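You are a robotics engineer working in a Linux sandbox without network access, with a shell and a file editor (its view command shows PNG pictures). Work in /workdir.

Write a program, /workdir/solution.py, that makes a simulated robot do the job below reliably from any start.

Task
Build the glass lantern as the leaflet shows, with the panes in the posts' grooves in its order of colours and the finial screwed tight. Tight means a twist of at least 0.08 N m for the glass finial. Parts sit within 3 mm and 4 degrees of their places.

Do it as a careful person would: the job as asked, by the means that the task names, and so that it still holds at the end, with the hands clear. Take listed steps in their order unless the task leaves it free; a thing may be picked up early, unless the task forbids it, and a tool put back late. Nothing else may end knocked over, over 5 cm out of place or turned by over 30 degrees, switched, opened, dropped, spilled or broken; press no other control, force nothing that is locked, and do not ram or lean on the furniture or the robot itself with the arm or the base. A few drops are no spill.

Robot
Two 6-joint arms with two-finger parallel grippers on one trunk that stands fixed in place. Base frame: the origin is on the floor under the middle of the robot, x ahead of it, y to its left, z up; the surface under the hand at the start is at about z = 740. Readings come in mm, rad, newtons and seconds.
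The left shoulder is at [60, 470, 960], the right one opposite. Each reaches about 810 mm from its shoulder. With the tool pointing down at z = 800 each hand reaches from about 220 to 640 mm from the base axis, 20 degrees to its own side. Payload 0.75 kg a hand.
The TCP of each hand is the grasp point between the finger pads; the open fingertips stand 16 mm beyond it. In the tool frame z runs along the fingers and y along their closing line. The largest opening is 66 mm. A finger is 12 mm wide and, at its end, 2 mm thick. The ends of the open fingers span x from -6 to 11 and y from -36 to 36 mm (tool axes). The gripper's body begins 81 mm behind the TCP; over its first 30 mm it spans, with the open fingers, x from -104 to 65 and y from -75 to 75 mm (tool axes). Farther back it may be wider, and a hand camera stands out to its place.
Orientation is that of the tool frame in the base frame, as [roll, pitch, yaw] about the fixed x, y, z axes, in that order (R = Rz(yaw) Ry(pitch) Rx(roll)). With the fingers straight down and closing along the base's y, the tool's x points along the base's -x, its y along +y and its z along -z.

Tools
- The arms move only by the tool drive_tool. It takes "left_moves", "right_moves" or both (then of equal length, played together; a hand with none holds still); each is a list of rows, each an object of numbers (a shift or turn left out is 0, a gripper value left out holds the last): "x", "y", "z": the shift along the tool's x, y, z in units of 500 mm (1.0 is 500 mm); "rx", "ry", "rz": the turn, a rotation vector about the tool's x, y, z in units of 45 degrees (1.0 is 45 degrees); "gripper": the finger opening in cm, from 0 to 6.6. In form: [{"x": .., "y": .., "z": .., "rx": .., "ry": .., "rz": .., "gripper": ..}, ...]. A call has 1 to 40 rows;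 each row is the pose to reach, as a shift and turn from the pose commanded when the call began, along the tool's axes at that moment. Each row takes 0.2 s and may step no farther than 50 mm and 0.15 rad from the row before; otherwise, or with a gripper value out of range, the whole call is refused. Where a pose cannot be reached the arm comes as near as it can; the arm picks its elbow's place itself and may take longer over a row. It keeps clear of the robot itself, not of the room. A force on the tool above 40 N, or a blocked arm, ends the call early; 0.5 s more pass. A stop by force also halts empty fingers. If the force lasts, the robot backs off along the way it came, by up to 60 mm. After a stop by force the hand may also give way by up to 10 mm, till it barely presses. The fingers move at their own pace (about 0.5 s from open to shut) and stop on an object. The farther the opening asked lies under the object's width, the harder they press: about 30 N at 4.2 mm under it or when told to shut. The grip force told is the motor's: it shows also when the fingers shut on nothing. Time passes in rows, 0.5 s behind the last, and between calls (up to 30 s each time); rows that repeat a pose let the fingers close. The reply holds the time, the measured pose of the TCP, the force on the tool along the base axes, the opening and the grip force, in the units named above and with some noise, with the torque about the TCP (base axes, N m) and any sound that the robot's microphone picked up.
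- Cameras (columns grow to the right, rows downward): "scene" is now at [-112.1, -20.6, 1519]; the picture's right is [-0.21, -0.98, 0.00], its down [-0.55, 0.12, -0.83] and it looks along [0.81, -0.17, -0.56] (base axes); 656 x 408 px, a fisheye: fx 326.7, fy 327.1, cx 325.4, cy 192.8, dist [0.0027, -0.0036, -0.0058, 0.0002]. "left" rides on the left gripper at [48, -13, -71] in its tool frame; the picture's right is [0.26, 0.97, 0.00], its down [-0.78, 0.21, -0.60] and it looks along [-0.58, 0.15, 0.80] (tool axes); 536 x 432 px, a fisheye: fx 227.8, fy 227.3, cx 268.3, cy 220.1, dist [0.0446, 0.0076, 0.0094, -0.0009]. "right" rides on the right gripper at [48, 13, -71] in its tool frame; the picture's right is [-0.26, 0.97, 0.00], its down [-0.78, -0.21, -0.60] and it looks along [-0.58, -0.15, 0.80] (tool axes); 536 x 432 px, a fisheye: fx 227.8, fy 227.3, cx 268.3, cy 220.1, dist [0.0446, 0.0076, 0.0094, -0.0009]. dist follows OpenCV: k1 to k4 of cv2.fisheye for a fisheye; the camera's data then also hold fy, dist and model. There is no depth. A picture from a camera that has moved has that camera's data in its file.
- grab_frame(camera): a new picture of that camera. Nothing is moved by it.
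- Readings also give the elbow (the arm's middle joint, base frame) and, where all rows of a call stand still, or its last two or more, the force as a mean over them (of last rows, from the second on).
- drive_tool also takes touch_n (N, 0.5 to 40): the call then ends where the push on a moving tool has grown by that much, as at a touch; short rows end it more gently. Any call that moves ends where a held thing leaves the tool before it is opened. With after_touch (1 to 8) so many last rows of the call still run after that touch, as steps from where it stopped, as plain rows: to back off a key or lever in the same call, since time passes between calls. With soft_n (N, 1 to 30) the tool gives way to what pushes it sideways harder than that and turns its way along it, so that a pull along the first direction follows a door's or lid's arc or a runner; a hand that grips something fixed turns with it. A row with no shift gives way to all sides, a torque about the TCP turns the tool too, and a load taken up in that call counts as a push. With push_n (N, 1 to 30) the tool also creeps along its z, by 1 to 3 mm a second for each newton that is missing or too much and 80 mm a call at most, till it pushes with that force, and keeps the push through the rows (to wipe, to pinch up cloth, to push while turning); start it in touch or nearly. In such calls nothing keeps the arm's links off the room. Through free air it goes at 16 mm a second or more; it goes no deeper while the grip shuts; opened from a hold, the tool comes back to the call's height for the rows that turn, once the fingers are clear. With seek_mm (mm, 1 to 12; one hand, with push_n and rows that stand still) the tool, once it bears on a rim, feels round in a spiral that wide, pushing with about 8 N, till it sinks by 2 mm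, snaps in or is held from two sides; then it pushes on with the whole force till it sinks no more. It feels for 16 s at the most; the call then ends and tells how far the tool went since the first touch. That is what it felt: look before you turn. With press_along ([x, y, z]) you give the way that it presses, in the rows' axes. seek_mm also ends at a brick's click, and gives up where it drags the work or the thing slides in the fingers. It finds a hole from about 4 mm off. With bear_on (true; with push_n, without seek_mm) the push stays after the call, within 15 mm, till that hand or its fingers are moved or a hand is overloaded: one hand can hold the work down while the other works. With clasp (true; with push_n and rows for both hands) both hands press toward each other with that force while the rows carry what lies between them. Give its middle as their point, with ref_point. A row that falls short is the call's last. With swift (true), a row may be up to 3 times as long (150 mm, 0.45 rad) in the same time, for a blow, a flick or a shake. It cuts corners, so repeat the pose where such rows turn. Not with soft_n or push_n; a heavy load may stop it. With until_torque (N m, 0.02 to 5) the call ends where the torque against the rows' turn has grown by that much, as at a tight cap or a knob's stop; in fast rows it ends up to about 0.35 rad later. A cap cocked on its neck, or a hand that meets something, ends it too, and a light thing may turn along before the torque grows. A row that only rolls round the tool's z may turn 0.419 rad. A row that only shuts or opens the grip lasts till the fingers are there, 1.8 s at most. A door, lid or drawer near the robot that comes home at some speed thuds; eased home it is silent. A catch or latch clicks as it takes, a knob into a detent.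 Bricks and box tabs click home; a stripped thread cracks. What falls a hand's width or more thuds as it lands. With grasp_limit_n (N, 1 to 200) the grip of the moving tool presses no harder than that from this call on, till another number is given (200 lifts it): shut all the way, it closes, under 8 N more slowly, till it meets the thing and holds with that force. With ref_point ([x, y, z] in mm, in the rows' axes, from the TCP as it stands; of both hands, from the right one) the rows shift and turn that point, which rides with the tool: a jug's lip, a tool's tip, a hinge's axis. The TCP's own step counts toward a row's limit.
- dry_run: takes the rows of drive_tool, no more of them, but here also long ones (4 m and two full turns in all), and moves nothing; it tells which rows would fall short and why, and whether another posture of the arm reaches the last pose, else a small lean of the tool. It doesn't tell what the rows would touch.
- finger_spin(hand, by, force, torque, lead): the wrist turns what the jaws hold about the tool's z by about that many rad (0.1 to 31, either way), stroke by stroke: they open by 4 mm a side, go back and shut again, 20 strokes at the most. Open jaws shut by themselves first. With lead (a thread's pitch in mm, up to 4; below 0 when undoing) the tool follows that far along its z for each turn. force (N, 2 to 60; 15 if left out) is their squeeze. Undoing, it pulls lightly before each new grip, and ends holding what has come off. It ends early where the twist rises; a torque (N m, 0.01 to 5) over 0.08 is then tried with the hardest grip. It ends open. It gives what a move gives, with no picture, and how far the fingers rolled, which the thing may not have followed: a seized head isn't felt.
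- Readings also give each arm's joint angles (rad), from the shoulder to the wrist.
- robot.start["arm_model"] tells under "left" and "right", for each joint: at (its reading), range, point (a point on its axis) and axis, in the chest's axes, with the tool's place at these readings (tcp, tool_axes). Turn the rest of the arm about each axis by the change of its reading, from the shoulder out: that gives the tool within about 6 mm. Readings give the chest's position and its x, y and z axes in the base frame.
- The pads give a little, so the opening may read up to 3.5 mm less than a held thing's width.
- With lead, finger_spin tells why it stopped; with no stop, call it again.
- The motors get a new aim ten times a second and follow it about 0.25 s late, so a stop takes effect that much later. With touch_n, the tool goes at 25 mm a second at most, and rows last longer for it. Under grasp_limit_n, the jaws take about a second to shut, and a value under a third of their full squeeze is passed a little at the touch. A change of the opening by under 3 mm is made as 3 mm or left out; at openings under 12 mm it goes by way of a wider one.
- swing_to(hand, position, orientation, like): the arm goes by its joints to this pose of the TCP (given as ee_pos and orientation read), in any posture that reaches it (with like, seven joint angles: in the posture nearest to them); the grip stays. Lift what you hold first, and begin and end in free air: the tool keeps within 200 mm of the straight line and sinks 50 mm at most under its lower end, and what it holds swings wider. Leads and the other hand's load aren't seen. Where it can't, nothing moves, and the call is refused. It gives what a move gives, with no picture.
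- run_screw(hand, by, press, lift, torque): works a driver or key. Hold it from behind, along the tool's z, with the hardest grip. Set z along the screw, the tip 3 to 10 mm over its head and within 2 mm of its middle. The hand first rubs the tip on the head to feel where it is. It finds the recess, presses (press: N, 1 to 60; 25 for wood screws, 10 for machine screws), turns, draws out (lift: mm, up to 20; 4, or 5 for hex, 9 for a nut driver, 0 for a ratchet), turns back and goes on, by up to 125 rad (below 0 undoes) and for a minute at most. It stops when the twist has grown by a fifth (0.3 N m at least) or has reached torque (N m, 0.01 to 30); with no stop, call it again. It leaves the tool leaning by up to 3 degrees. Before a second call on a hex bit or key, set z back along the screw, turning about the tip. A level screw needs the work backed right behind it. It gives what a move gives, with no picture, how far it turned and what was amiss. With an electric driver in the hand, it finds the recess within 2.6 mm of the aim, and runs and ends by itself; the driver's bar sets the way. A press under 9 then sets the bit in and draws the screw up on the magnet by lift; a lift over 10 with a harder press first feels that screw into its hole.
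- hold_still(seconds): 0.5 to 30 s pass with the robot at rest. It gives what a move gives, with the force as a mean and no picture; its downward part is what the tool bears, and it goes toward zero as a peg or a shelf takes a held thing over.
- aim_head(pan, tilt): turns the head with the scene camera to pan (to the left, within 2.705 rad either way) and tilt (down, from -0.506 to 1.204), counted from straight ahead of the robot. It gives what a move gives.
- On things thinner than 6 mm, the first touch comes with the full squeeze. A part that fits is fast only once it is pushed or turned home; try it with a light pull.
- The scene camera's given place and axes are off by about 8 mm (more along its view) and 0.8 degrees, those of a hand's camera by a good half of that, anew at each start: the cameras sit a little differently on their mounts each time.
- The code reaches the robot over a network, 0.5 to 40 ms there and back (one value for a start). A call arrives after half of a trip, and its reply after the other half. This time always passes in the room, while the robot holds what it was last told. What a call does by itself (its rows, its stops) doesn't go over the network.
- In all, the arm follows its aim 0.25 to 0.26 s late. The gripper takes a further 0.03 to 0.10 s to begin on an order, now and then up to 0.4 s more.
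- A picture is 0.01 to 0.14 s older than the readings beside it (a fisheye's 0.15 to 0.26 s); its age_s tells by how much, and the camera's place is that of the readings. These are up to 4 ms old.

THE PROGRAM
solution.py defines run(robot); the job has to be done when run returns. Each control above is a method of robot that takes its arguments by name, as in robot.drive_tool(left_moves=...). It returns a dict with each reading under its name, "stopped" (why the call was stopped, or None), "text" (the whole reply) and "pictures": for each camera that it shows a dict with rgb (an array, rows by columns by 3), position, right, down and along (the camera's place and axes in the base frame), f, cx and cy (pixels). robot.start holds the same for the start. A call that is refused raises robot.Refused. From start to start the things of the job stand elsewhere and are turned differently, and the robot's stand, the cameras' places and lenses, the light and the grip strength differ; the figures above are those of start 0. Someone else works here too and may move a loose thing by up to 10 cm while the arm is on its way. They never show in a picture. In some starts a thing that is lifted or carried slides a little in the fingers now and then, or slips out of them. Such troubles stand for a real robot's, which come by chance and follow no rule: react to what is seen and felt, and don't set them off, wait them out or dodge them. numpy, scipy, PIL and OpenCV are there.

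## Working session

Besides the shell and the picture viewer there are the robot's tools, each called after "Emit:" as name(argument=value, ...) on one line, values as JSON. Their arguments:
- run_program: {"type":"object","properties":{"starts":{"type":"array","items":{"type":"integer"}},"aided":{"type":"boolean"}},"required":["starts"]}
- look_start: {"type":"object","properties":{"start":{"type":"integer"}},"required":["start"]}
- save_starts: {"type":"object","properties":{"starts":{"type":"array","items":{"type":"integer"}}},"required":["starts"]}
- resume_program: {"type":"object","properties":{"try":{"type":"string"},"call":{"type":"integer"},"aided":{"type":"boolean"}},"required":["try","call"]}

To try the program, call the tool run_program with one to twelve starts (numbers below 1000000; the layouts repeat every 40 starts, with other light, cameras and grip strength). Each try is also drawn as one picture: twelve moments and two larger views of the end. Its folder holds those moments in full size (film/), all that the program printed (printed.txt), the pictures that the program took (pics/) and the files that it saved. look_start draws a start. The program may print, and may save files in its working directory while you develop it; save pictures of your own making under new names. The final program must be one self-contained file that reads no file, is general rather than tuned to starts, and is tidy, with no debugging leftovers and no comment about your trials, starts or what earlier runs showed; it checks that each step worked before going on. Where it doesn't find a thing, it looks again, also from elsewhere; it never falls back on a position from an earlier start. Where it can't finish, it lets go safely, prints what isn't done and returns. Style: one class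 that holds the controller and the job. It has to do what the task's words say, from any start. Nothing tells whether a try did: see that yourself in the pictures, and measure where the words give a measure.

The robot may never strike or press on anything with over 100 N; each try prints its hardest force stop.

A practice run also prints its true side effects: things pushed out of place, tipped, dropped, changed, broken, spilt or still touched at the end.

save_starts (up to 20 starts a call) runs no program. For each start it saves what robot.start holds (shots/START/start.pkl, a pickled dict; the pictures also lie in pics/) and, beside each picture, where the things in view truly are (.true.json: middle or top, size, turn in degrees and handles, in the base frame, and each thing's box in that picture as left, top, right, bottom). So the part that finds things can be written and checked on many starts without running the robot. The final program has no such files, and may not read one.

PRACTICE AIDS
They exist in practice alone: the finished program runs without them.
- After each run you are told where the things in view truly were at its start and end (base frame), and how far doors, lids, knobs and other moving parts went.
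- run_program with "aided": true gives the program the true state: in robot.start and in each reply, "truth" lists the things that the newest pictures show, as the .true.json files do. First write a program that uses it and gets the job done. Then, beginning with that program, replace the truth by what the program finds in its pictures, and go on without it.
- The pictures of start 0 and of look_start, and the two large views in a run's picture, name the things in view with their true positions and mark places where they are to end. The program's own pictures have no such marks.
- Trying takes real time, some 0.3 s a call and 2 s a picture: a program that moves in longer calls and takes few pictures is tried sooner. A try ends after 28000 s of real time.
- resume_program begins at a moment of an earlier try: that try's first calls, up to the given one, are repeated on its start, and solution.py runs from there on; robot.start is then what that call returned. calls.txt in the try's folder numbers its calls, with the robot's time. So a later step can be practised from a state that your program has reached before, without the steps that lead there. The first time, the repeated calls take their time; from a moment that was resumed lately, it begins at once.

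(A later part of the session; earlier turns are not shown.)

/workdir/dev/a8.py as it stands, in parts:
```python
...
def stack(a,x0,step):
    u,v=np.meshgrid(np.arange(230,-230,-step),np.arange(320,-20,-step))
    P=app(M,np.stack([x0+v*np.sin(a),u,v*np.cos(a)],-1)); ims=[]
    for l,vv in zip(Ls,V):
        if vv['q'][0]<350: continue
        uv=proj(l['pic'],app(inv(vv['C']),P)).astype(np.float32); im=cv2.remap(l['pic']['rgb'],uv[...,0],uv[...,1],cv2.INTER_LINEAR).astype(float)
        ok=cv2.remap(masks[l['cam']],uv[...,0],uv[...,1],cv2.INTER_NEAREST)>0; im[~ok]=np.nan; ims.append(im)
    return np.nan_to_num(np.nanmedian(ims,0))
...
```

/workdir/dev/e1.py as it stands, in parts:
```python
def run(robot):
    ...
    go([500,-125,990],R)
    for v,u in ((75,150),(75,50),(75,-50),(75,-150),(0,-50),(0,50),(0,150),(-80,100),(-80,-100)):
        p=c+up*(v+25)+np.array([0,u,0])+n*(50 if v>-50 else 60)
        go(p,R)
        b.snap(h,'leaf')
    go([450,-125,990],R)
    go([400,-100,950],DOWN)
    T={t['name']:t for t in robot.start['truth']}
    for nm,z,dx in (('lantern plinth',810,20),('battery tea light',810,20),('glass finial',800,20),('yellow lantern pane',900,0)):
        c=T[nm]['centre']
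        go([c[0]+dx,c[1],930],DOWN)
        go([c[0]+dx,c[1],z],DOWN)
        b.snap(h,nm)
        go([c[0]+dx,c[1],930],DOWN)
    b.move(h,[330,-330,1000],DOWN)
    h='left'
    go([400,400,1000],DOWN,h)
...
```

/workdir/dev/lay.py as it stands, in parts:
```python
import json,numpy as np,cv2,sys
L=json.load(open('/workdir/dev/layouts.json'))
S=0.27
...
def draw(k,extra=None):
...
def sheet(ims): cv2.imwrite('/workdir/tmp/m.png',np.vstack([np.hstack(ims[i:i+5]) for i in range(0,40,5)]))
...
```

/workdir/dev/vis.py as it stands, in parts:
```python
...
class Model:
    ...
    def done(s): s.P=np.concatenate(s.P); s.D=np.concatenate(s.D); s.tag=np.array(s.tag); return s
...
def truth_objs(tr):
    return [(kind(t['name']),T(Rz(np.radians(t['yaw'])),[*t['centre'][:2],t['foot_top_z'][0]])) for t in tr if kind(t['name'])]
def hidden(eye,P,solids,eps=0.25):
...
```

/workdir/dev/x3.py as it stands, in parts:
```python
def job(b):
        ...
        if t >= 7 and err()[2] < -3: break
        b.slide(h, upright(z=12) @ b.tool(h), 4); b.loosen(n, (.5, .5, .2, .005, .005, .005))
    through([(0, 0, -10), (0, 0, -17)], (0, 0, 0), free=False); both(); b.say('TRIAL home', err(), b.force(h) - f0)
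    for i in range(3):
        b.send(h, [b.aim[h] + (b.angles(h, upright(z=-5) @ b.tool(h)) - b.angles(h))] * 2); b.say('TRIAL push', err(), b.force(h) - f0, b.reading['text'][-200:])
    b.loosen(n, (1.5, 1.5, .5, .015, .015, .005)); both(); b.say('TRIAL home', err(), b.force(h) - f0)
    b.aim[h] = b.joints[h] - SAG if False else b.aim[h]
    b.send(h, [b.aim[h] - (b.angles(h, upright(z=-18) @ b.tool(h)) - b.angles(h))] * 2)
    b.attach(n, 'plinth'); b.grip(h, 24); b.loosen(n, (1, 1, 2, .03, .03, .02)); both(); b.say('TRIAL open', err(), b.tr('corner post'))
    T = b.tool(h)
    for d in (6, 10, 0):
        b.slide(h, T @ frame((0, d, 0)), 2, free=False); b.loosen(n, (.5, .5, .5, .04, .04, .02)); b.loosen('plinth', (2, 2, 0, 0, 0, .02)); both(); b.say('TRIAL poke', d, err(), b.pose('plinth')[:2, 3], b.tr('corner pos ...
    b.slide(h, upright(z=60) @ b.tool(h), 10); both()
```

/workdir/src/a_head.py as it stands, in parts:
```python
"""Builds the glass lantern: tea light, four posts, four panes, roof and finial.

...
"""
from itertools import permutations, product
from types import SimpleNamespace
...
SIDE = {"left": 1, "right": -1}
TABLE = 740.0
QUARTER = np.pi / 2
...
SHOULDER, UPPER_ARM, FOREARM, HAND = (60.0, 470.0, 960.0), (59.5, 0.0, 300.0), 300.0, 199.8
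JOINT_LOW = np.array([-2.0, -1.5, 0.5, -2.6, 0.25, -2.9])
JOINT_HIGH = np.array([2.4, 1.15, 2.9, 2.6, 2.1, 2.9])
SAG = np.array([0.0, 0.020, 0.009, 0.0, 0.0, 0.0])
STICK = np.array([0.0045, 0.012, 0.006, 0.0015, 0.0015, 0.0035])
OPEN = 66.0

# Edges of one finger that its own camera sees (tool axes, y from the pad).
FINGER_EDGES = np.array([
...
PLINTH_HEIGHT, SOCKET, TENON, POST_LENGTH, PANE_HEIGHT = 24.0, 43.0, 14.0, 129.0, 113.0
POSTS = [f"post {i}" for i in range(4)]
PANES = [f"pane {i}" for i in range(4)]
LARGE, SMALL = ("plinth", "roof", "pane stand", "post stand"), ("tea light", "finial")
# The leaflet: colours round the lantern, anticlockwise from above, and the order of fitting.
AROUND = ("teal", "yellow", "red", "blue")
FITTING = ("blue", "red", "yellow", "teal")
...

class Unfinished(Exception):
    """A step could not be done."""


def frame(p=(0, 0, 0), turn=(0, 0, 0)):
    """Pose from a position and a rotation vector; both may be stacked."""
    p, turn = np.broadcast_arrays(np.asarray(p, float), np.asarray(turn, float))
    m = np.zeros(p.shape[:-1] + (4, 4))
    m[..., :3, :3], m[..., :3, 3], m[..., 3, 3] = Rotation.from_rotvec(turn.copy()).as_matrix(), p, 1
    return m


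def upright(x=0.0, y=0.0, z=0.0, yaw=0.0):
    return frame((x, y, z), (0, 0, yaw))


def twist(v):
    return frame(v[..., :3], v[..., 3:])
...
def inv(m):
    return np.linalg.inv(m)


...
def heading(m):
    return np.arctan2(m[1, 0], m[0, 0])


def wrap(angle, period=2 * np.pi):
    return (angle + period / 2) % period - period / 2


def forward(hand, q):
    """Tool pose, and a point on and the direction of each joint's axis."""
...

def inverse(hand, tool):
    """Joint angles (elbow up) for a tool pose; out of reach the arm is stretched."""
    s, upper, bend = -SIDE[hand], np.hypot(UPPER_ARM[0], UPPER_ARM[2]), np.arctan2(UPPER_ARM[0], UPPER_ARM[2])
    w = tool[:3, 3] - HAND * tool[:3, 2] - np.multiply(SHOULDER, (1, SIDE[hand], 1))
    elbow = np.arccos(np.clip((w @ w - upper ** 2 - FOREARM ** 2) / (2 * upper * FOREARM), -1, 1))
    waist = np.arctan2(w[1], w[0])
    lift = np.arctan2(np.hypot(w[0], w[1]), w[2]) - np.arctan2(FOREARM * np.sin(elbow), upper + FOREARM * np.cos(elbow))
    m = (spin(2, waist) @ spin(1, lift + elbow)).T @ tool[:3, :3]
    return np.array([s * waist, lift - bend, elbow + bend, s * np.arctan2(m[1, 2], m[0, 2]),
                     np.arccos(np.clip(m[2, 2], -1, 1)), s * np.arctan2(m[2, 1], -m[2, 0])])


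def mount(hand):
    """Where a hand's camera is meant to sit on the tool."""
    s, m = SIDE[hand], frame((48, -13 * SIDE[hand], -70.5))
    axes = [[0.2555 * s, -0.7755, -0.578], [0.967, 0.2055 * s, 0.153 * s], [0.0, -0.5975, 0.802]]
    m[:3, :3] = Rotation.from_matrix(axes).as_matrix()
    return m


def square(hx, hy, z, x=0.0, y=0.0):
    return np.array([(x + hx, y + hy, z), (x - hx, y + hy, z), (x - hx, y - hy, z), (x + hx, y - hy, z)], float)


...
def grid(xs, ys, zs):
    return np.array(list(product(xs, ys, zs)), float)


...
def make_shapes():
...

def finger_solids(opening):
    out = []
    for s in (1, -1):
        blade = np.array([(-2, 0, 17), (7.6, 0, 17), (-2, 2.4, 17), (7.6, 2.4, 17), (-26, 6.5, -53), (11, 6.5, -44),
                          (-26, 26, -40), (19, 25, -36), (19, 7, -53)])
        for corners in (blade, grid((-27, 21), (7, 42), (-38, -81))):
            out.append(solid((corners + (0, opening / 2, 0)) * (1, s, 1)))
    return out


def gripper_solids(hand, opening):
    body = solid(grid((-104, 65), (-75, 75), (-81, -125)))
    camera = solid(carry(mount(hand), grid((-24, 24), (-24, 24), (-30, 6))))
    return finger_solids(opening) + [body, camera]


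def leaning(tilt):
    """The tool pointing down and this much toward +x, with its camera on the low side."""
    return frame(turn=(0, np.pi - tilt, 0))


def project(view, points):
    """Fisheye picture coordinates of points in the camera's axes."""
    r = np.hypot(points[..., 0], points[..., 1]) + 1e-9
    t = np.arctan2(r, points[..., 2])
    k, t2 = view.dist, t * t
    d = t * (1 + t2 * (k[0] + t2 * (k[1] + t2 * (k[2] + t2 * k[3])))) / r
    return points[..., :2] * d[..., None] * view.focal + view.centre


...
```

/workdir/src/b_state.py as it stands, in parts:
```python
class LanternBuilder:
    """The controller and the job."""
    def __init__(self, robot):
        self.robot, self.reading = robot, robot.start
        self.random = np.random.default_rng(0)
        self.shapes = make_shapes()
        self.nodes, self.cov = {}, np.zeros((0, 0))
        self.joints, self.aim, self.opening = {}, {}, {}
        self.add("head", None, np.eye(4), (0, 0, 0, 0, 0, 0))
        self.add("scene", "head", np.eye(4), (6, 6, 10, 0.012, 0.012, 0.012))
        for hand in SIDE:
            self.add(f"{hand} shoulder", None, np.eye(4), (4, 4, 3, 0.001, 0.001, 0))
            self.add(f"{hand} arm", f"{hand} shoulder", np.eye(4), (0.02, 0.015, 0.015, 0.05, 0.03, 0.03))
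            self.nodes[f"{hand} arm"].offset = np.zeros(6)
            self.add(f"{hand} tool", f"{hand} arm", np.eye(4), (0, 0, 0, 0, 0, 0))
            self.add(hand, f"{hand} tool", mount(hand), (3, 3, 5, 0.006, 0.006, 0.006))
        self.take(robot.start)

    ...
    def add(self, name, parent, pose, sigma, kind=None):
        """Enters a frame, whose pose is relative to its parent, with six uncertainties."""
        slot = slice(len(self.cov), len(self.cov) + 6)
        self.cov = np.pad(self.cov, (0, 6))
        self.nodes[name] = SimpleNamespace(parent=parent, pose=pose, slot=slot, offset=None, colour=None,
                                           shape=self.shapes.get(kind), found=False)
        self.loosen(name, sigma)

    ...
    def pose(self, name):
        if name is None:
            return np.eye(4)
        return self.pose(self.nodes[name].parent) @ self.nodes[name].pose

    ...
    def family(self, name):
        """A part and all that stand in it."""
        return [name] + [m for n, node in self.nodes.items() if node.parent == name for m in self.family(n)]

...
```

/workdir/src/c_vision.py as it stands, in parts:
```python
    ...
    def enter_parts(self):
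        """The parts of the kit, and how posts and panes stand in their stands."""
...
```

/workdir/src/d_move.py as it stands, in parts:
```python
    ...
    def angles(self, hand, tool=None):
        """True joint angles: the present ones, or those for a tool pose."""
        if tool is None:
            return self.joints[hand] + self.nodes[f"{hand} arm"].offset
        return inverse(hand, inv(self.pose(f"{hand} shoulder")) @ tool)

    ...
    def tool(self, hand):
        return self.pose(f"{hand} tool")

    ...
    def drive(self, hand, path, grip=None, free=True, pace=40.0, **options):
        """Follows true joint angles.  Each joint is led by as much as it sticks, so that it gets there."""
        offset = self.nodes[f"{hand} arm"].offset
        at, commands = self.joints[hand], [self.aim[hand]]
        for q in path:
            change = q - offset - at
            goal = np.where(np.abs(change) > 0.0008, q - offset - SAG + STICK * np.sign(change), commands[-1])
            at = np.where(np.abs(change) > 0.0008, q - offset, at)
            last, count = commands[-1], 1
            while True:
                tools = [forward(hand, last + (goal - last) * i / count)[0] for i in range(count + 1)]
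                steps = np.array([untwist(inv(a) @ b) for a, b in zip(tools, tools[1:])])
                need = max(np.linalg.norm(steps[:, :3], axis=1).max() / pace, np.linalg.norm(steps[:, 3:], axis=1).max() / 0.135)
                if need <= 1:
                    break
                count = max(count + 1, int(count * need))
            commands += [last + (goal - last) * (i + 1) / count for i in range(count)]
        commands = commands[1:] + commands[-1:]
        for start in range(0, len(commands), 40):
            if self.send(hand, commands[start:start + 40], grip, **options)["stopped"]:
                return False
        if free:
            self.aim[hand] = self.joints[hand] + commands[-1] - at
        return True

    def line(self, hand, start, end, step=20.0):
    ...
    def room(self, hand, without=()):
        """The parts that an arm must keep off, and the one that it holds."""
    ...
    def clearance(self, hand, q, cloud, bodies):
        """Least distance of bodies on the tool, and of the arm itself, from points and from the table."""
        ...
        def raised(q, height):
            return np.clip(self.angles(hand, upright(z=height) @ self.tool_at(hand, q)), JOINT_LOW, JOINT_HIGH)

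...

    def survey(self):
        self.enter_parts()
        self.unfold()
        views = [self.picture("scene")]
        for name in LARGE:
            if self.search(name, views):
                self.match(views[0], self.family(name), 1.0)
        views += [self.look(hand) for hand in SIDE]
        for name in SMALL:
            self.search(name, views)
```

```bash
cd /workdir; python - <<'E'
import re
s=open('src/a_head.py').read()
a=s.index('def inverse(hand, tool):'); b=s.index('def mount(hand):')
s=s[:a]+'''def inverse(hand, tool):
    """Joint angles (elbow up) for a tool pose, or for a stack of them; out of reach the arm is stretched."""
    s, upper, bend = -SIDE[hand], np.hypot(UPPER_ARM[0], UPPER_ARM[2]), np.arctan2(UPPER_ARM[0], UPPER_ARM[2])
    x, y, z = (tool[..., :3, 3] - HAND * tool[..., :3, 2] - np.multiply(SHOULDER, (1, SIDE[hand], 1))).T
    elbow = np.arccos(np.clip((x * x + y * y + z * z - upper ** 2 - FOREARM ** 2) / (2 * upper * FOREARM), -1, 1))
    waist = np.arctan2(y, x)
    lift = np.arctan2(np.hypot(x, y), z) - np.arctan2(FOREARM * np.sin(elbow), upper + FOREARM * np.cos(elbow))
    a, b, c = (tool[..., i, :3].T for i in range(3))
    a, b = np.cos(waist) * a + np.sin(waist) * b, np.cos(waist) * b - np.sin(waist) * a
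    a, c = np.cos(lift + elbow) * a - np.sin(lift + elbow) * c, np.sin(lift + elbow) * a + np.cos(lift + elbow) * c
    return np.array([s * waist, lift - bend, elbow + bend, s * np.arctan2(b[2], a[2]),
                     np.arccos(np.clip(c[2], -1, 1)), s * np.arctan2(c[1], -c[0])]).T


'''+s[b:]
s=s.replace('''def upright(x=0.0, y=0.0, z=0.0, yaw=0.0):
    return frame((x, y, z), (0, 0, yaw))
''','''def upright(x=0.0, y=0.0, z=0.0, yaw=0.0):
    """Level pose from a position and a heading, or a stack of them."""
    x, y, z, yaw = np.broadcast_arrays(x, y, z, yaw)
    return frame(np.stack([x, y, z], -1), yaw[..., None] * np.array([0.0, 0.0, 1.0]))
''')
open('src/a_head.py','w').write(s)
E
cat > dev/p1.py <<'E'
import sys,glob,json,pickle,time
src=''.join(open(f).read() for f in sorted(glob.glob('/workdir/src/[a-d]_*.py'))); exec(compile(src,'src','exec'))
np.set_printoptions(precision=2,suppress=True,linewidth=200)
q=np.array([[.9,.3,1.3,.2,1.2,.5],[.5,.6,1.0,-.4,1.0,-1.5]]); T=np.array([forward('left',x)[0] for x in q]); print(inverse('left',np.array([T,T,T])).shape, inverse('left',T), inverse('left',T[0]))
LOW=np.array([-2.0,-1.5,0.5,-2.7,0.2,-2.95]); HIGH=np.array([2.4,1.18,2.9,2.7,2.15,2.95]); W=np.array([3,4,1,3,1.5,3])
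def ease(h,T):
    q=inverse(h,T); return np.minimum((np.minimum(q-LOW,HIGH-q)*W).min(-1),.6)
def span(h,T,rise): return np.minimum(ease(h,T),ease(h,upright(z=rise)@T))
def grasps(z,n,tilts): return np.array([upright(z=z,yaw=2*np.pi*i/n)@leaning(t) for t in tilts for i in range(n)])
L=json.load(open('dev/layouts.json'))
for k in range(40):
    T=L[str(k)]; P=lambda t: upright(*t['centre'][:2],t['foot_top_z'][0],np.radians(t['yaw'])); o=f'{k:2d} '
    def least(ts,z,n,tilts,rise):
        out=[]
        for t in ts:
            r=[]
            for h in SIDE:
                e=span(h,P(t)@grasps(z,n,tilts),rise).reshape(len(tilts),n).max(1); i=np.argmax(e>.15); r.append(f'{tilts[i]:.2f}'[1:] if e[i]>.15 else '---')
            out.append('/'.join(r))
        return ' '.join(out)
    tl=(0,.15,.3,.45,.6,.75,.9,.99)
    f=lambda s:[t for t in T if s in t['name']]
    o+='post '+least(f('corner post'),110,4,tl,35).replace('/---','')+' |pane '+least(f('lantern pane'),101,2,tl,35).replace('---/','')+' |pl '+least(f('plinth'),42,24,tl,50)+' ro '+least(f('roof'),42,24,tl,50)+' li '+least(f('light'),24,24,tl,50)+' fi '+least(f('finial'),24,24,tl,50)
    print(o.replace('.00','0'))
E
python dev/p1.py
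```

```text
(3, 2, 6) [[ 0.9  0.3  1.3  0.2  1.2  0.5]
 [ 0.5  0.6  1.  -0.4  1.  -1.5]] [0.9 0.3 1.3 0.2 1.2 0.5]
 0 post 0 0 0 0 |pane 0 0 0 0 |pl .30/.30 ro 0/--- li .30/0 fi 0/0
 1 post 0 0 0 0 0 |pane .45/0 .30/0 0 0 .30/0 |pl 0/.60 ro 0/--- 0/--- li 0/.45 fi .30/---
 2 post 0 0 0 0 0 |pane --- .90 .90 .30 |pl 0/.30 ro 0/--- li .15/0 fi ---/.75
 3 post 0 0 0 .30 |pane 0 0 0 0 |pl 0/0 ro 0/.75 li .60/0 fi .30/.45
 4 post 0 0 0 0 |pane 0 .75/0 0 0 |pl .45/.60 ro 0/--- li .60/0 fi .15/0
 5 post 0 0 0 0 0 0 |pane .30 .90/0 0 0 |pl .15/.60 ro 0/.75 li ---/0 fi 
 6 post 0 0 0 0 |pane .90/0 .60/0 0 0 |pl .30/.30 ro 0/.45 li ---/.45 fi 0/0
 7 post 0 0 .30 .45 |pane 0 0 0 0 |pl 0/.15 ro 0/--- li .30/.30 fi .75/0
 8 post 0 0 0 .15 |pane 0 0 0 0 |pl 0/.30 ro 0/--- li 0/.75 fi ---/.45
 9 post 0 0 .15 .45 |pane .15 0 0 0 |pl 0/.15 ro 0/--- li ---/.30 fi ---/0
10 post 0 0 0 .30 |pane 0 0 0 0 |pl .60/.30 ro 0/.30 li 0/0 fi .75/0
11 post 0 0 0 0 0 |pane --- 0 --- 0 --- --- 0 |pl 0/.45 ro .60/--- li 0/0 fi .75/0
12 post 0 0 0 .15 |pane .75/0 .60/0 0 0 |pl .15/.45 ro 0/.60 li .30/0 fi ---/.30
13 post 0 0 .15 .45 |pane .30 0 0 0 |pl 0/0 ro 0/--- li ---/0 fi ---/0
14 post 0 0 0 .15 |pane .45 0 0 0 |pl 0/.45 ro 0/--- li ---/.45 fi .30/0
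15 post 0 0 0 0 |pane .15 .75/0 0 0 |pl 0/.75 ro 0/--- li 0/--- fi .30/.30
16 post .15 .15 .15 .15 |pane .60 0 0 0 |pl 0/0 ro 0/--- li ---/.45 fi ---/---
17 post 0 0 0 0 |pane .45 .15 0 0 |pl 0/.45 ro 0/--- li .30/--- fi .30/0
18 post 0 0 0 0 0 0 0 |pane --- .45 --- 0 |pl .15/.45 .15/.45 ro .75/--- .75/--- li ---/0 fi .15/0
19 post .45 .45 .60 .75/.99 |pane 0 0 0 0 |pl 0/.15 0/.15 ro 0/.75 li 0/--- fi .45/0 .45/0
20 post 0 0 0 0/.90 0/.90 |pane .45 .75/.15 0 0 .75/.15 |pl ---/0 ro 0/.60 0/.60 li 0/0 fi ---/.45
21 post 0 0 .15 .30 |pane .45 0 0 0 |pl 0/.45 ro 0/--- li 0/0 fi ---/0
22 post 0 0 0 0 |pane 0 .90/0 0 0 |pl 0/.45 ro 0/--- li ---/0 fi ---/.15
23 post .15 .15 .15 .30/.99 |pane .30 0 0 0 |pl .30/0 ro 0/.60 li ---/.60 fi ---/0
24 post 0 0 0 0 |pane 0 0 0 0 |pl .15/.60 ro 0/.45 li 0/0 fi .15/0
25 post 0 0 0 0 |pane 0 0 0 0 |pl .15/.15 ro 0/.75 li 0/0 fi .60/---
26 post 0 .15 .15 .45 0 .15 |pane .60 0 0 0 .45 0 |pl .45/0 ro 0/.60 li ---/0 fi ---/.75
27 post 0 0 0 0 0 |pane .45 .30 0 0 .30 |pl 0/.75 ro 0/--- li 0/--- fi 0/0
28 post 0 0 0 0 0 0 |pane .60 .30 0 0 .30 |pl .45/--- ro 0/--- li .75/0 fi 0/---
29 post 0 0 .15 .30 |pane --- .75/.45 .45 0 |pl 0/.30 ro 0/--- li ---/0 fi .30/---
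30 post 0 0 .15 .30 |pane .90/0 .75/0 0 0 |pl 0/.30 ro 0/--- li .30/--- fi ---/0
31 post 0 0 0 0 0 |pane .60/0 .30/0 0 .75/0 |pl 0/--- ro 0/--- li 0/--- fi ---/0
32 post .15 .30 .30 .45 |pane .15 0 0 0 |pl 0/.30 ro 0/--- li ---/0 fi .30/0
33 post .15 .30 .45 .60 |pane .60 0 0 0 |pl 0/.30 ro 0/--- li ---/0 fi .45/.45
34 post 0 0 0 .15 |pane .90/0 .60/0 0 0 |pl 0/.15 ro 0/--- li .45/.75 fi .45/0
35 post 0 0 0 .15 0 |pane --- .75/.30 .45 0 |pl 0/.60 ro 0/--- li .60/0 fi .30/0
36 post 0 0 0 0 |pane .75/0 .75/0 0 0 |pl 0/0 ro 0/--- li 0/.30 fi 0/0
37 post 0 0 0 0 0 |pane .75/0 .60/0 0 0 |pl .75/.60 .75/.60 ro 0/--- 0/--- li 0/.15 fi ---/0
38 post 0 0 0 0 |pane .30 .15 0 0 |pl 0/.75 ro 0/--- li ---/.30 fi 0/---
39 post 0 .30 .60 .90 |pane .30 0 0 0 |pl .30/0 ro 0/--- li ---/0 fi ---/---
```

```bash
cd /workdir; cat > dev/p2.py <<'E'
exec(open('dev/p1.py').read().split('for k in range(40)')[0].replace('print(','(lambda *a:0)('))
def wrist(h,T): return np.linalg.norm(T[...,:3,3]-HAND*T[...,:3,2]-np.multiply(SHOULDER,(1,SIDE[h],1)),axis=-1)
P=lambda t: upright(*t['centre'][:2],t['foot_top_z'][0],np.radians(t['yaw']))
for k in range(40):
    o=''
    for c in ('blue','red','yellow','teal'):
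        t=[t for t in L[str(k)] if t['name'].startswith(c)][0]; r=[]
        for h in ('right','left'):
          for tl,dx in ((.45,0),(.45,-25),(.8,-28),(1.2,-32)):
            G=np.array([upright(z=101,yaw=y)@upright(dx)@leaning(tl) for y in (0,np.pi)]); r.append(np.maximum(wrist(h,P(t)@G),wrist(h,upright(z=25)@P(t)@G)).min())
        if r[0]>580: o+=f' {c} R{np.round(r[:4]).astype(int)} L{np.round(r[4:]).astype(int)}'
    if o: print(k,o)
for k in (16,39,2,25,19,37):
    for t in L[str(k)]:
        if 'finial' in t['name'] or (k in (39,19) and 'corner' in t['name']): print(k,t['name'],t['centre'],t['yaw'],[round(np.hypot(t['centre'][0]-60,t['centre'][1]-470*s)) for s in (1,-1)])
E
python dev/p2.py
```

```text
2  red R[625 610 574 551] L[751 739 708 689] yellow R[645 626 579 547] L[631 621 595 581] teal R[699 682 639 610] L[703 694 671 659]
11  red R[625 628 635 647] L[821 798 739 695] teal R[629 627 623 627] L[719 697 639 596]
16  teal R[595 587 565 555] L[724 705 658 625]
18  red R[614 608 593 589] L[921 905 864 836] yellow R[583 572 544 530] L[791 775 737 711] teal R[655 645 620 608] L[855 840 805 781]
20  teal R[581 566 528 504] L[672 658 621 597]
26  teal R[589 581 562 553] L[785 767 722 691]
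28  teal R[596 576 524 487] L[815 810 800 797]
29  red R[586 576 551 538] L[756 739 696 667] yellow R[580 565 527 503] L[624 608 568 542] teal R[644 631 596 576] L[686 671 635 611]
33  teal R[594 584 556 541] L[727 710 667 639]
35  red R[581 572 549 538] L[755 737 692 661] teal R[635 622 590 571] L[681 666 626 601]
16 glass finial [637.0, 24.0, 754.0] -80.0 [729, 760]
39 grooved corner post [556.0, 195.0, 812.0] -68.0 [567, 830]
39 grooved corner post [577.0, 144.0, 812.0] -68.0 [611, 803]
39 grooved corner post [598.0, 93.0, 812.0] 22.0 [657, 779]
39 grooved corner post [619.0, 42.0, 812.0] -158.0 [704, 758]
39 glass finial [671.0, -79.0, 754.0] -158.0 [821, 725]
2 glass finial [706.0, -188.0, 754.0] -139.0 [922, 705]
25 glass finial [584.0, 34.0, 754.0] 58.0 [682, 727]
19 grooved corner post [631.0, 182.0, 812.0] -105.0 [640, 867]
19 grooved corner post [616.0, 129.0, 812.0] -105.0 [652, 817]
19 grooved corner post [602.0, 76.0, 812.0] -15.0 [670, 769]
19 grooved corner post [587.0, 23.0, 812.0] 165.0 [691, 722]
19 glass finial [389.0, -110.0, 754.0] -89.0 [667, 488]
19 glass finial [390.0, -110.0, 754.0] -89.0 [667, 488]
37 glass finial [556.0, -171.0, 754.0] -109.0 [810, 579]
```

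```bash
cd /workdir; python - <<'E'
s=open('src/a_head.py').read()
s=s.replace('''JOINT_LOW = np.array([-2.0, -1.5, 0.5, -2.6, 0.25, -2.9])
JOINT_HIGH = np.array([2.4, 1.15, 2.9, 2.6, 2.1, 2.9])
''','''JOINT_LOW = np.array([-2.0, -1.5, 0.5, -2.7, 0.2, -2.95])
JOINT_HIGH = np.array([2.4, 1.18, 2.9, 2.7, 2.15, 2.95])
''')
s=s.replace('''OPEN = 66.0
''','''OPEN = 66.0
PAD = (2.5, 0.0, 8.0)
''')
s=s.replace('''class Unfinished(Exception):
    """A step could not be done."""
''','''class Setback(Exception):
    """A step did not work."""
''')
s=s.replace('''def project(view, points):''','''def grasps(height, width, headings, tilts, best, shifts=(0,), pad=PAD):
    """Ways to take a part by its middle at this height: tool poses in its frame, and what speaks against each."""
    turn, tilt, shift = grid(np.arange(headings) * 2 * np.pi / headings, tilts, shifts).T
    poses = upright(z=height, yaw=turn) @ upright(shift) @ np.array([leaning(t) for t in tilt]) @ inv(frame(pad))
    return SimpleNamespace(poses=poses, cost=np.square(tilt - best) + 0.003 * np.abs(shift), width=width,
                           opening=min(width + 20, OPEN))


def make_grasps():
    tilts = np.arange(0, 1, 0.15)
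    return {"plinth": grasps(PLINTH_HEIGHT + 4, 45.6, 12, tilts, 0.1, pad=(4, 0, 14)),
            "tea light": grasps(16, 38, 12, tilts, 0.1, pad=(3, 0, 10)),
            "post": grasps(POST_LENGTH - 21, 18, 4, tilts, 0.2),
            "pane": grasps(PANE_HEIGHT - 17, 4, 2, tilts[:5], 0.15, (0, -15)),
            "roof": grasps(36, 30, 12, tilts, 0.1),
            "finial": grasps(17, 28, 12, tilts, 0.0)}


def project(view, points):''')
open('src/a_head.py','w').write(s)
s=open('src/b_state.py').read()
s=s.replace("self.shapes = make_shapes()","self.shapes, self.grasps = make_shapes(), make_grasps()")
s=s.replace("shape=self.shapes.get(kind), found=False)","shape=self.shapes.get(kind), grasps=self.grasps.get(kind), found=False)")
open('src/b_state.py','w').write(s)
s=open('src/d_move.py').read()
s=s.replace('Unfinished','Setback')
s=s.replace('''        if free:
            self.aim[hand] = self.joints[hand] + commands[-1] - at
''','''        if free:
            gain = np.clip(0.45 + 5 * np.abs(at - before).max(), 0, 1)
            self.aim[hand] = commands[-1] + gain * (self.joints[hand] - at)
''').replace('''        at, commands = self.joints[hand], [self.aim[hand]]
''','''        at = before = self.joints[hand]
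        commands = [self.aim[hand]]
''')
a=s.index('    def survey(self):'); s=s[:a]
open('src/d_move.py','w').write(s.rstrip()+'\n\n')
E
cat > src/e_plan.py <<'E'
    # ------------------------------------------------------------------ planning

    def ease(self, hand, tools, rise=0.0):
        """How far within the joints' ranges each tool pose is, also if raised.  Half a unit is plenty."""
        back = inv(self.pose(f"{hand} shoulder"))
        q = np.array([inverse(hand, back @ upright(z=z) @ tools) for z in {0.0, rise}])
        return np.minimum((np.minimum(q - JOINT_LOW, JOINT_HIGH - q) * (3, 4, 1, 3, 1.5, 3)).min((0, -1)), 0.55)

    def rate_grasps(self, hand, name, seats, rise):
        """How good each grasp is for taking a part from where it is to each of the seats."""
        options = self.nodes[name].grasps
        ease = np.minimum(self.ease(hand, self.pose(name) @ options.poses, 35),
                          self.ease(hand, seats[..., None, :, :] @ options.poses, rise))
        return np.where(ease > 0.05, ease - 0.6 * options.cost, -1)

    def plan(self, name, seats, rise, hands=SIDE):
        """The best hand, grasp and seat for which the gripper has room at both ends; None if there is none."""
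        options, hands = self.nodes[name].grasps, list(hands)
        scores = np.array([self.rate_grasps(hand, name, seats, rise) for hand in hands])
        turns = np.abs(wrap(np.arctan2(seats[:, 1, 0], seats[:, 0, 0]) - heading(self.pose(name))))
        cloud = self.room("left", self.family(name)).cloud
        for index in np.argsort(0.01 * turns[:, None] - scores, axis=None)[:300]:
            i, j, k = np.unravel_index(index, scores.shape)
            hand, grasp = hands[i], options.poses[k]
            if scores[i, j, k] > -1 and all(
                    self.clearance(hand, self.angles(hand, at @ grasp), cloud, gripper_solids(hand, options.opening)) > 4
                    for at in (self.pose(name), seats[j])):
                return SimpleNamespace(name=name, hand=hand, grasp=grasp, seat=seats[j], score=scores[i, j, k])
        return None

    def free(self, name, poses, radius):
        """Which of these places on the table have that much room round them."""
        cloud = self.room("left", self.family(name)).cloud[::3, :2]
        gaps = np.array([np.linalg.norm(cloud - p, axis=1).min() for p in poses[:, :2, 3]])
        return (gaps > radius) & (poses[:, 0, 3] - np.polyval(self.front, poses[:, 1, 3]) > 0.75 * radius)

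    def plan_site(self):
        """Where the plinth should stand for both arms to build on it, and how to get it there."""
        here, (x, y, yaw) = self.pose("plinth"), grid(np.arange(290, 460, 15), np.arange(-130, 80, 15), np.arange(9)).T
        sites = upright(x, y, TABLE, yaw * QUARTER / 9)
        sites = np.r_[[here], sites[self.free("plinth", sites, 105)]]

        def best(name, seats, rise, hands=SIDE):
            return np.max([self.rate_grasps(hand, name, sites[:, None] @ seats, rise) for hand in hands], (0, -1))

        def loss(score):
            return np.square(0.55 - score)

        posts = np.array([loss(best(name, POST_SEATS, 35, ["left"])) for name in POSTS])
        panes = np.array([loss(best(self.pane(c), PANE_SEATS, 125, ["right"])).reshape(-1, 4, 2).min(2) for c in AROUND])
        total = np.min([sum(posts[i, :, k] for i, k in enumerate(order)) for order in permutations(range(4))], 0)
        total += np.min([sum(panes[i, :, (i + k) % 4] for i in range(4)) for k in range(4)], 0)
        total += loss(best("roof", ROOF_SEATS, 25).max(1))
        above = sites @ upright(z=205) @ leaning(0)
        total += 3 * loss(np.max([self.ease(hand, above) for hand in SIDE], 0))
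        total[0] -= 0.1
        self.report_site(sites, total)
        for i in np.argsort(total):
            plan = self.plan("plinth", sites[i] @ QUARTERS, 30) if i else None
            if plan or not i:
                return plan

    def report_site(self, *a):
        pass

    def pane(self, colour):
        return next(name for name in PANES if self.nodes[name].colour == colour)

    def plan_post(self, posts, sockets):
        """The post to fit next: the hardest one of the best pairing of posts and sockets."""
        seats = self.pose("plinth") @ POST_SEATS
        score = {name: np.max([self.rate_grasps(hand, name, seats, 35) for hand in SIDE], (0, -1)) for name in posts}
        pairings = [list(zip(posts, order)) for order in permutations(sockets)]
        for pairs in sorted(pairings, key=lambda pairs: sum((0.55 - score[name][k]) ** 2 for name, k in pairs)):
            for name, k in sorted(pairs, key=lambda pair: score[pair[0]][pair[1]]):
                plan = self.plan(name, seats[[k]], 35)
                if plan and plan.score > min(score[name][k] - 0.1, 0.3):
                    return plan
        return None

E
python - <<'E'
s=open('/workdir/src/a_head.py').read()
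s=s.replace('''def project(view, points):''','''# Where the parts belong, in the plinth's frame.
QUARTERS = upright(yaw=np.arange(4) * QUARTER)
POST_SEATS = QUARTERS @ upright(-SOCKET, -SOCKET, PLINTH_HEIGHT - TENON)
PANE_SEATS = (QUARTERS[:, None] @ upright(0, -SOCKET, PLINTH_HEIGHT) @ QUARTERS[::2]).reshape(8, 4, 4)
ROOF_SEATS = QUARTERS @ upright(z=PLINTH_HEIGHT - TENON + POST_LENGTH - 4)


def project(view, points):''')
s=s.replace('''def finger_solids(opening):''','''@cache
def finger_solids(opening):''').replace('''def gripper_solids(hand, opening):''','''@cache
def gripper_solids(hand, opening):''').replace("from itertools import","from functools import cache\nfrom itertools import")
open('/workdir/src/a_head.py','w').write(s)
E
cat > dev/mock.py <<'E'
import sys,glob,json,pickle,time
src=''.join(open(f).read() for f in sorted(glob.glob('/workdir/src/[a-z]_*.py'))); exec(compile(src,'src','exec'))
np.set_printoptions(precision=2,suppress=True,linewidth=200)
L=json.load(open('/workdir/dev/layouts.json'))
ST=pickle.load(open('/workdir/shots/0/start.pkl','rb'))
def mock(k):
    b=LanternBuilder(SimpleNamespace(start=ST)); b.enter_parts(); T=[]; b.front=(0,245.)
    for t in L[str(k)]:
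        if not any(u['name']==t['name'] and np.linalg.norm(np.subtract(u['centre'],t['centre']))<8 for u in T): T.append(t)
    P=lambda t: upright(*t['centre'][:2],t['foot_top_z'][0],np.radians(t['yaw'])); f=lambda s:[t for t in T if s in t['name']]
    for n,s in (('plinth','plinth'),('roof','roof'),('tea light','light'),('finial','finial')): b.nodes[n].pose=P(f(s)[0]) if f(s) else upright(600,-400,740)
    ps=sorted(f('corner post'),key=lambda t:t['centre'][1]); c=np.array([t['centre'] for t in ps]); d=c[-1]-c[0]
    b.nodes['post stand'].pose=upright(*c.mean(0)[:2],740,np.arctan2(d[1],d[0]))
    for n,t in zip(POSTS,ps): b.nodes[n].pose=inv(b.pose('post stand'))@P(t)
    ps=f('lantern pane'); b.nodes['pane stand'].pose=upright(*np.mean([t['centre'] for t in ps],0)[:2],740,np.radians(ps[0]['yaw']))
    for n,t in zip(PANES,ps): b.nodes[n].pose=inv(b.pose('pane stand'))@P(t); b.nodes[n].colour=t['name'].split()[0]
    for n in b.nodes.values(): n.found=n.shape is not None
    return b
def tilt(p): return np.arccos(-p.grasp[2,2])
E
cat > dev/p3.py <<'E'
from mock import *
import lay
ims=[]
for k in range(40):
    b=mock(k); t0=time.time(); tot=[]; b.report_site=lambda s,t: tot.append((t[0],t.min(),len(t))); p=b.plan_site(); o=f'{k:2d} {time.time()-t0:.1f}s {np.array(tot[0])} '
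    if p: b.nodes['plinth'].pose=p.seat; o+=f'{p.hand[0]}{tilt(p):.2f} '
    S=b.pose('plinth'); o+=f'{S[:2,3].round()} {np.degrees(heading(S))%90:.0f} | '; ims.append(lay.draw(k,(*S[:2,3],heading(S))))
    def D(p): return f'{p.hand[0]}{tilt(p)*10:.0f}:{p.score*100:.0f} ' if p else 'NONE '
    posts,sockets=list(POSTS),[0,1,2,3]
    while posts:
        p=b.plan_post(posts,sockets); o+=D(p)
        if not p: break
        b.nodes[p.name].parent='plinth'; b.nodes[p.name].pose=inv(S)@p.seat; posts.remove(p.name); sockets.remove(int(np.round(heading(inv(S)@p.seat)/QUARTER))%4)
    o+='| '; best=None
    for k0 in range(4):
        ps=[b.plan(b.pane(c),S@PANE_SEATS.reshape(4,2,4,4)[(AROUND.index(c)+k0)%4],125) for c in FITTING]
        l=sum((.55-(p.score if p else -1))**2 for p in ps)
        if best is None or l<best[0]: best=l,ps
    o+=''.join(D(p) for p in best[1])+'| '+D(b.plan('roof',S@ROOF_SEATS,25))+f"fin {max(b.ease(h,S@upright(z=205)@leaning(0)) for h in SIDE):.2f}"
    print(o)
lay.sheet(ims)
E
cd dev; python p3.py
```

```text
 0 0.3s [  5.03   1.51 145.  ] l0.45 [410.  20.] 10 | l5:38 l3:53 l2:55 l2:55 | r6:4 r6:1 r5:48 r5:48 | l3:53 fin -0.01
 1 0.0s [7.5 7.5 1. ] [452.  86.] 84 | l5:47 l3:54 l2:55 l2:55 | r6:12 NONE l6:36 l5:44 | l2:55 fin 0.29
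 2 0.1s [ 7.13  7.13 37.  ] [377.  79.] 60 | l2:55 l2:55 l2:55 l2:55 | r6:38 NONE NONE NONE | l2:55 fin 0.55
 3 0.1s [ 0.08  0.02 91.  ] l0.15 [335. -25.] 10 | l6:45 l3:52 l2:55 l2:55 | r2:55 r5:50 r3:51 r2:55 | l3:53 fin 0.52
 4 0.1s [ 9.79  3.28 55.  ] l0.45 [425.  65.] 30 | l5:51 l3:54 l2:55 l2:55 | r6:-7 r6:-1 l6:-8 r5:24 | l2:55 fin 0.33
 5 0.1s [11.77  0.02 55.  ] l0.30 [335. -40.] 30 | l5:50 l3:50 l5:51 l2:55 | r2:55 r2:55 r3:54 r5:42 | l3:53 fin 0.55
 6 0.0s [ 7.53  5.17 10.  ] l0.45 [455.  35.] 80 | l5:51 l5:51 l2:55 NONE | r6:8 r6:40 l6:23 NONE | l3:48 fin -0.30
 7 0.1s [ 2.41  0.06 82.  ] l0.15 [335. -25.] 90 | l8:37 l5:40 l3:54 l2:55 | r6:43 r3:54 r2:55 r3:51 | l3:53 fin 0.52
 8 0.5s [  3.4    0.08 253.  ] l0.15 [335. -10.] 20 | l5:51 l3:54 l2:55 l2:55 | r2:55 r2:55 r3:45 r5:42 | l3:53 fin 0.42
 9 0.8s [  3.8    0.03 523.  ] l0.30 [335. -40.] 10 | l6:44 l5:50 l2:55 l2:55 | r3:54 r2:55 r2:55 r5:42 | l3:53 fin 0.55
10 0.0s [7.49 7.49 1.  ] [514. -34.] 35 | l9:4 l6:45 l5:47 NONE | r6:40 NONE r5:37 NONE | r6:40 fin -0.30
11 0.1s [ 9.56  5.16 28.  ] l0.30 [425.  65.] 60 | l5:45 l3:54 l2:55 l2:55 | r6:33 NONE r5:16 NONE | l8:20 fin 0.33
12 0.0s [ 7.26  6.75 10.  ] l0.30 [455.  50.] 50 | l5:50 l5:51 l2:55 l2:55 | r6:34 NONE r6:30 l6:12 | l3:53 fin -0.23
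13 1.2s [  2.68   0.08 748.  ] l0.15 [335. -25.] 30 | l3:41 l5:51 l2:55 l6:39 | r2:55 r2:55 r3:54 r5:35 | l3:53 fin 0.52
14 0.2s [  4.92   0.14 127.  ] l0.15 [335.  35.] 20 | l5:51 l3:54 l2:55 l2:55 | r6:37 r6:22 r3:54 r5:35 | l2:55 fin 0.07
15 0.1s [ 9.51  0.08 82.  ] l0.15 [335.  20.] 20 | l3:54 l3:54 l2:55 l2:55 | r6:43 r6:32 r3:54 r5:47 | l2:55 fin 0.49
16 0.9s [  0.35   0.23 604.  ] r0.15 [335.  35.] 10 | l3:54 l3:54 l3:54 l3:54 | r6:40 r5:40 r3:54 r5:0 | l2:55 fin 0.55
17 0.1s [ 4.91  0.29 91.  ] l0.15 [335.  50.] 20 | l3:54 l2:55 l2:55 l2:55 | r6:24 r6:11 r3:50 r5:37 | l2:55 fin 0.55
18 0.0s [ 9.87  9.87 10.  ] [484.  50.] 88 | l5:50 l5:51 l2:55 NONE | r6:16 NONE NONE NONE | NONE fin -0.30
19 0.0s [2.17 2.17 1.  ] [402.   6.] 2 | l9:24 l8:37 l6:44 l6:45 | r6:1 r6:35 r5:50 r3:51 | l3:53 fin -0.22
20 0.0s [7.62 7.62 1.  ] [ 339. -254.] 84 | r9:-7 l9:-2 NONE | r2:55 r2:54 r3:54 r5:27 | r6:16 fin 0.55
21 0.4s [  8.26   0.56 262.  ] l0.15 [380.  35.] 10 | l5:51 l5:51 l2:55 l2:55 | r6:0 r6:15 r5:50 r5:37 | l2:55 fin 0.38
22 0.5s [  5.7    0.08 343.  ] l0.15 [335.  20.] 20 | l3:54 l3:54 l2:55 l2:55 | r6:43 r6:32 r3:54 r3:54 | l2:55 fin 0.49
23 0.8s [  0.31   0.09 550.  ] r0.15 [335. -40.] 80 | l6:34 l6:44 l3:54 l3:54 | r3:54 r2:55 r2:55 r5:36 | l3:53 fin 0.55
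24 0.0s [7.83 7.83 1.  ] [498.  49.] 3 | l5:45 l5:45 l2:55 NONE | r6:-10 r6:-2 NONE NONE | l5:48 fin -0.30
25 0.0s [5. 5. 1.] [449.  -4.] 3 | l5:34 l8:16 l5:40 l3:54 | NONE r6:3 r5:47 r5:47 | l5:48 fin -0.30
26 0.5s [  0.29   0.17 316.  ] r0.15 [335. -25.] 80 | l6:44 l5:51 l3:54 l2:55 | r3:54 r5:41 r2:55 r5:13 | l3:53 fin 0.52
27 0.0s [10.74 10.74  1.  ] [369. 158.] 54 | l2:55 l2:55 l2:55 l2:55 | NONE NONE NONE NONE | l2:55 fin -0.09
28 0.7s [ 12.07   0.06 478.  ] l0.45 [335. -25.] 20 | l5:51 l5:51 l2:55 l2:55 | r2:55 r3:54 r5:47 r5:14 | l3:53 fin 0.52
29 0.6s [  4.75   2.53 388.  ] l0.15 [335.  65.] 40 | l5:49 l3:54 l2:55 l2:55 | r5:50 r6:25 r5:28 NONE | l2:55 fin 0.55
30 0.4s [  4.85   0.1  271.  ] l0.15 [335. -10.] 10 | l5:42 l5:51 l2:55 l2:55 | r5:50 r2:46 r2:55 r5:41 | l3:53 fin 0.42
31 0.0s [9.51 9.51 1.  ] [338. 235.] 78 | l2:55 l2:55 l2:55 l2:55 | NONE NONE l5:50 l6:17 | l2:53 fin 0.55
32 0.2s [  2.61   0.19 136.  ] l0.15 [335.  35.] 10 | l6:44 l5:49 l5:51 l3:54 | r6:16 r6:40 r3:53 r3:54 | l2:55 fin 0.55
33 0.6s [  4.92   0.18 397.  ] l0.15 [335. -40.] 80 | l8:37 l6:45 l5:51 l3:53 | r3:54 r5:50 r3:54 r5:8 | l3:53 fin 0.55
34 0.3s [  2.83   0.08 226.  ] l0.15 [335.  20.] 20 | l5:51 l5:51 l2:55 l2:55 | r6:43 r6:32 r3:54 r3:54 | l2:55 fin 0.49
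35 0.2s [  9.51   2.49 100.  ] l0.15 [335.  35.] 30 | l3:54 l3:54 l2:55 l2:55 | r3:54 r6:28 r5:38 NONE | l2:55 fin 0.55
36 0.0s [0.21 0.21 1.  ] [322.  35.] 3 | l3:54 l2:55 l2:55 l2:55 | r5:46 r3:54 r3:54 l6:5 | l2:55 fin 0.55
37 0.0s [17.18 17.18  1.  ] [573. -20.] 89 | l8:20 NONE | NONE r6:-5 NONE NONE | l9:5 fin -0.30
38 0.2s [  9.51   0.01 145.  ] l0.15 [335. -25.] 20 | l5:51 l5:51 l2:55 l2:55 | r2:55 r2:55 r3:51 r5:47 | l3:53 fin 0.52
39 1.0s [  2.4    0.38 631.  ] r0.15 [335.  20.] 10 | l5:48 l9:5 l3:54 NONE | r6:29 r6:43 r3:54 r5:31 | l2:55 fin 0.49
```

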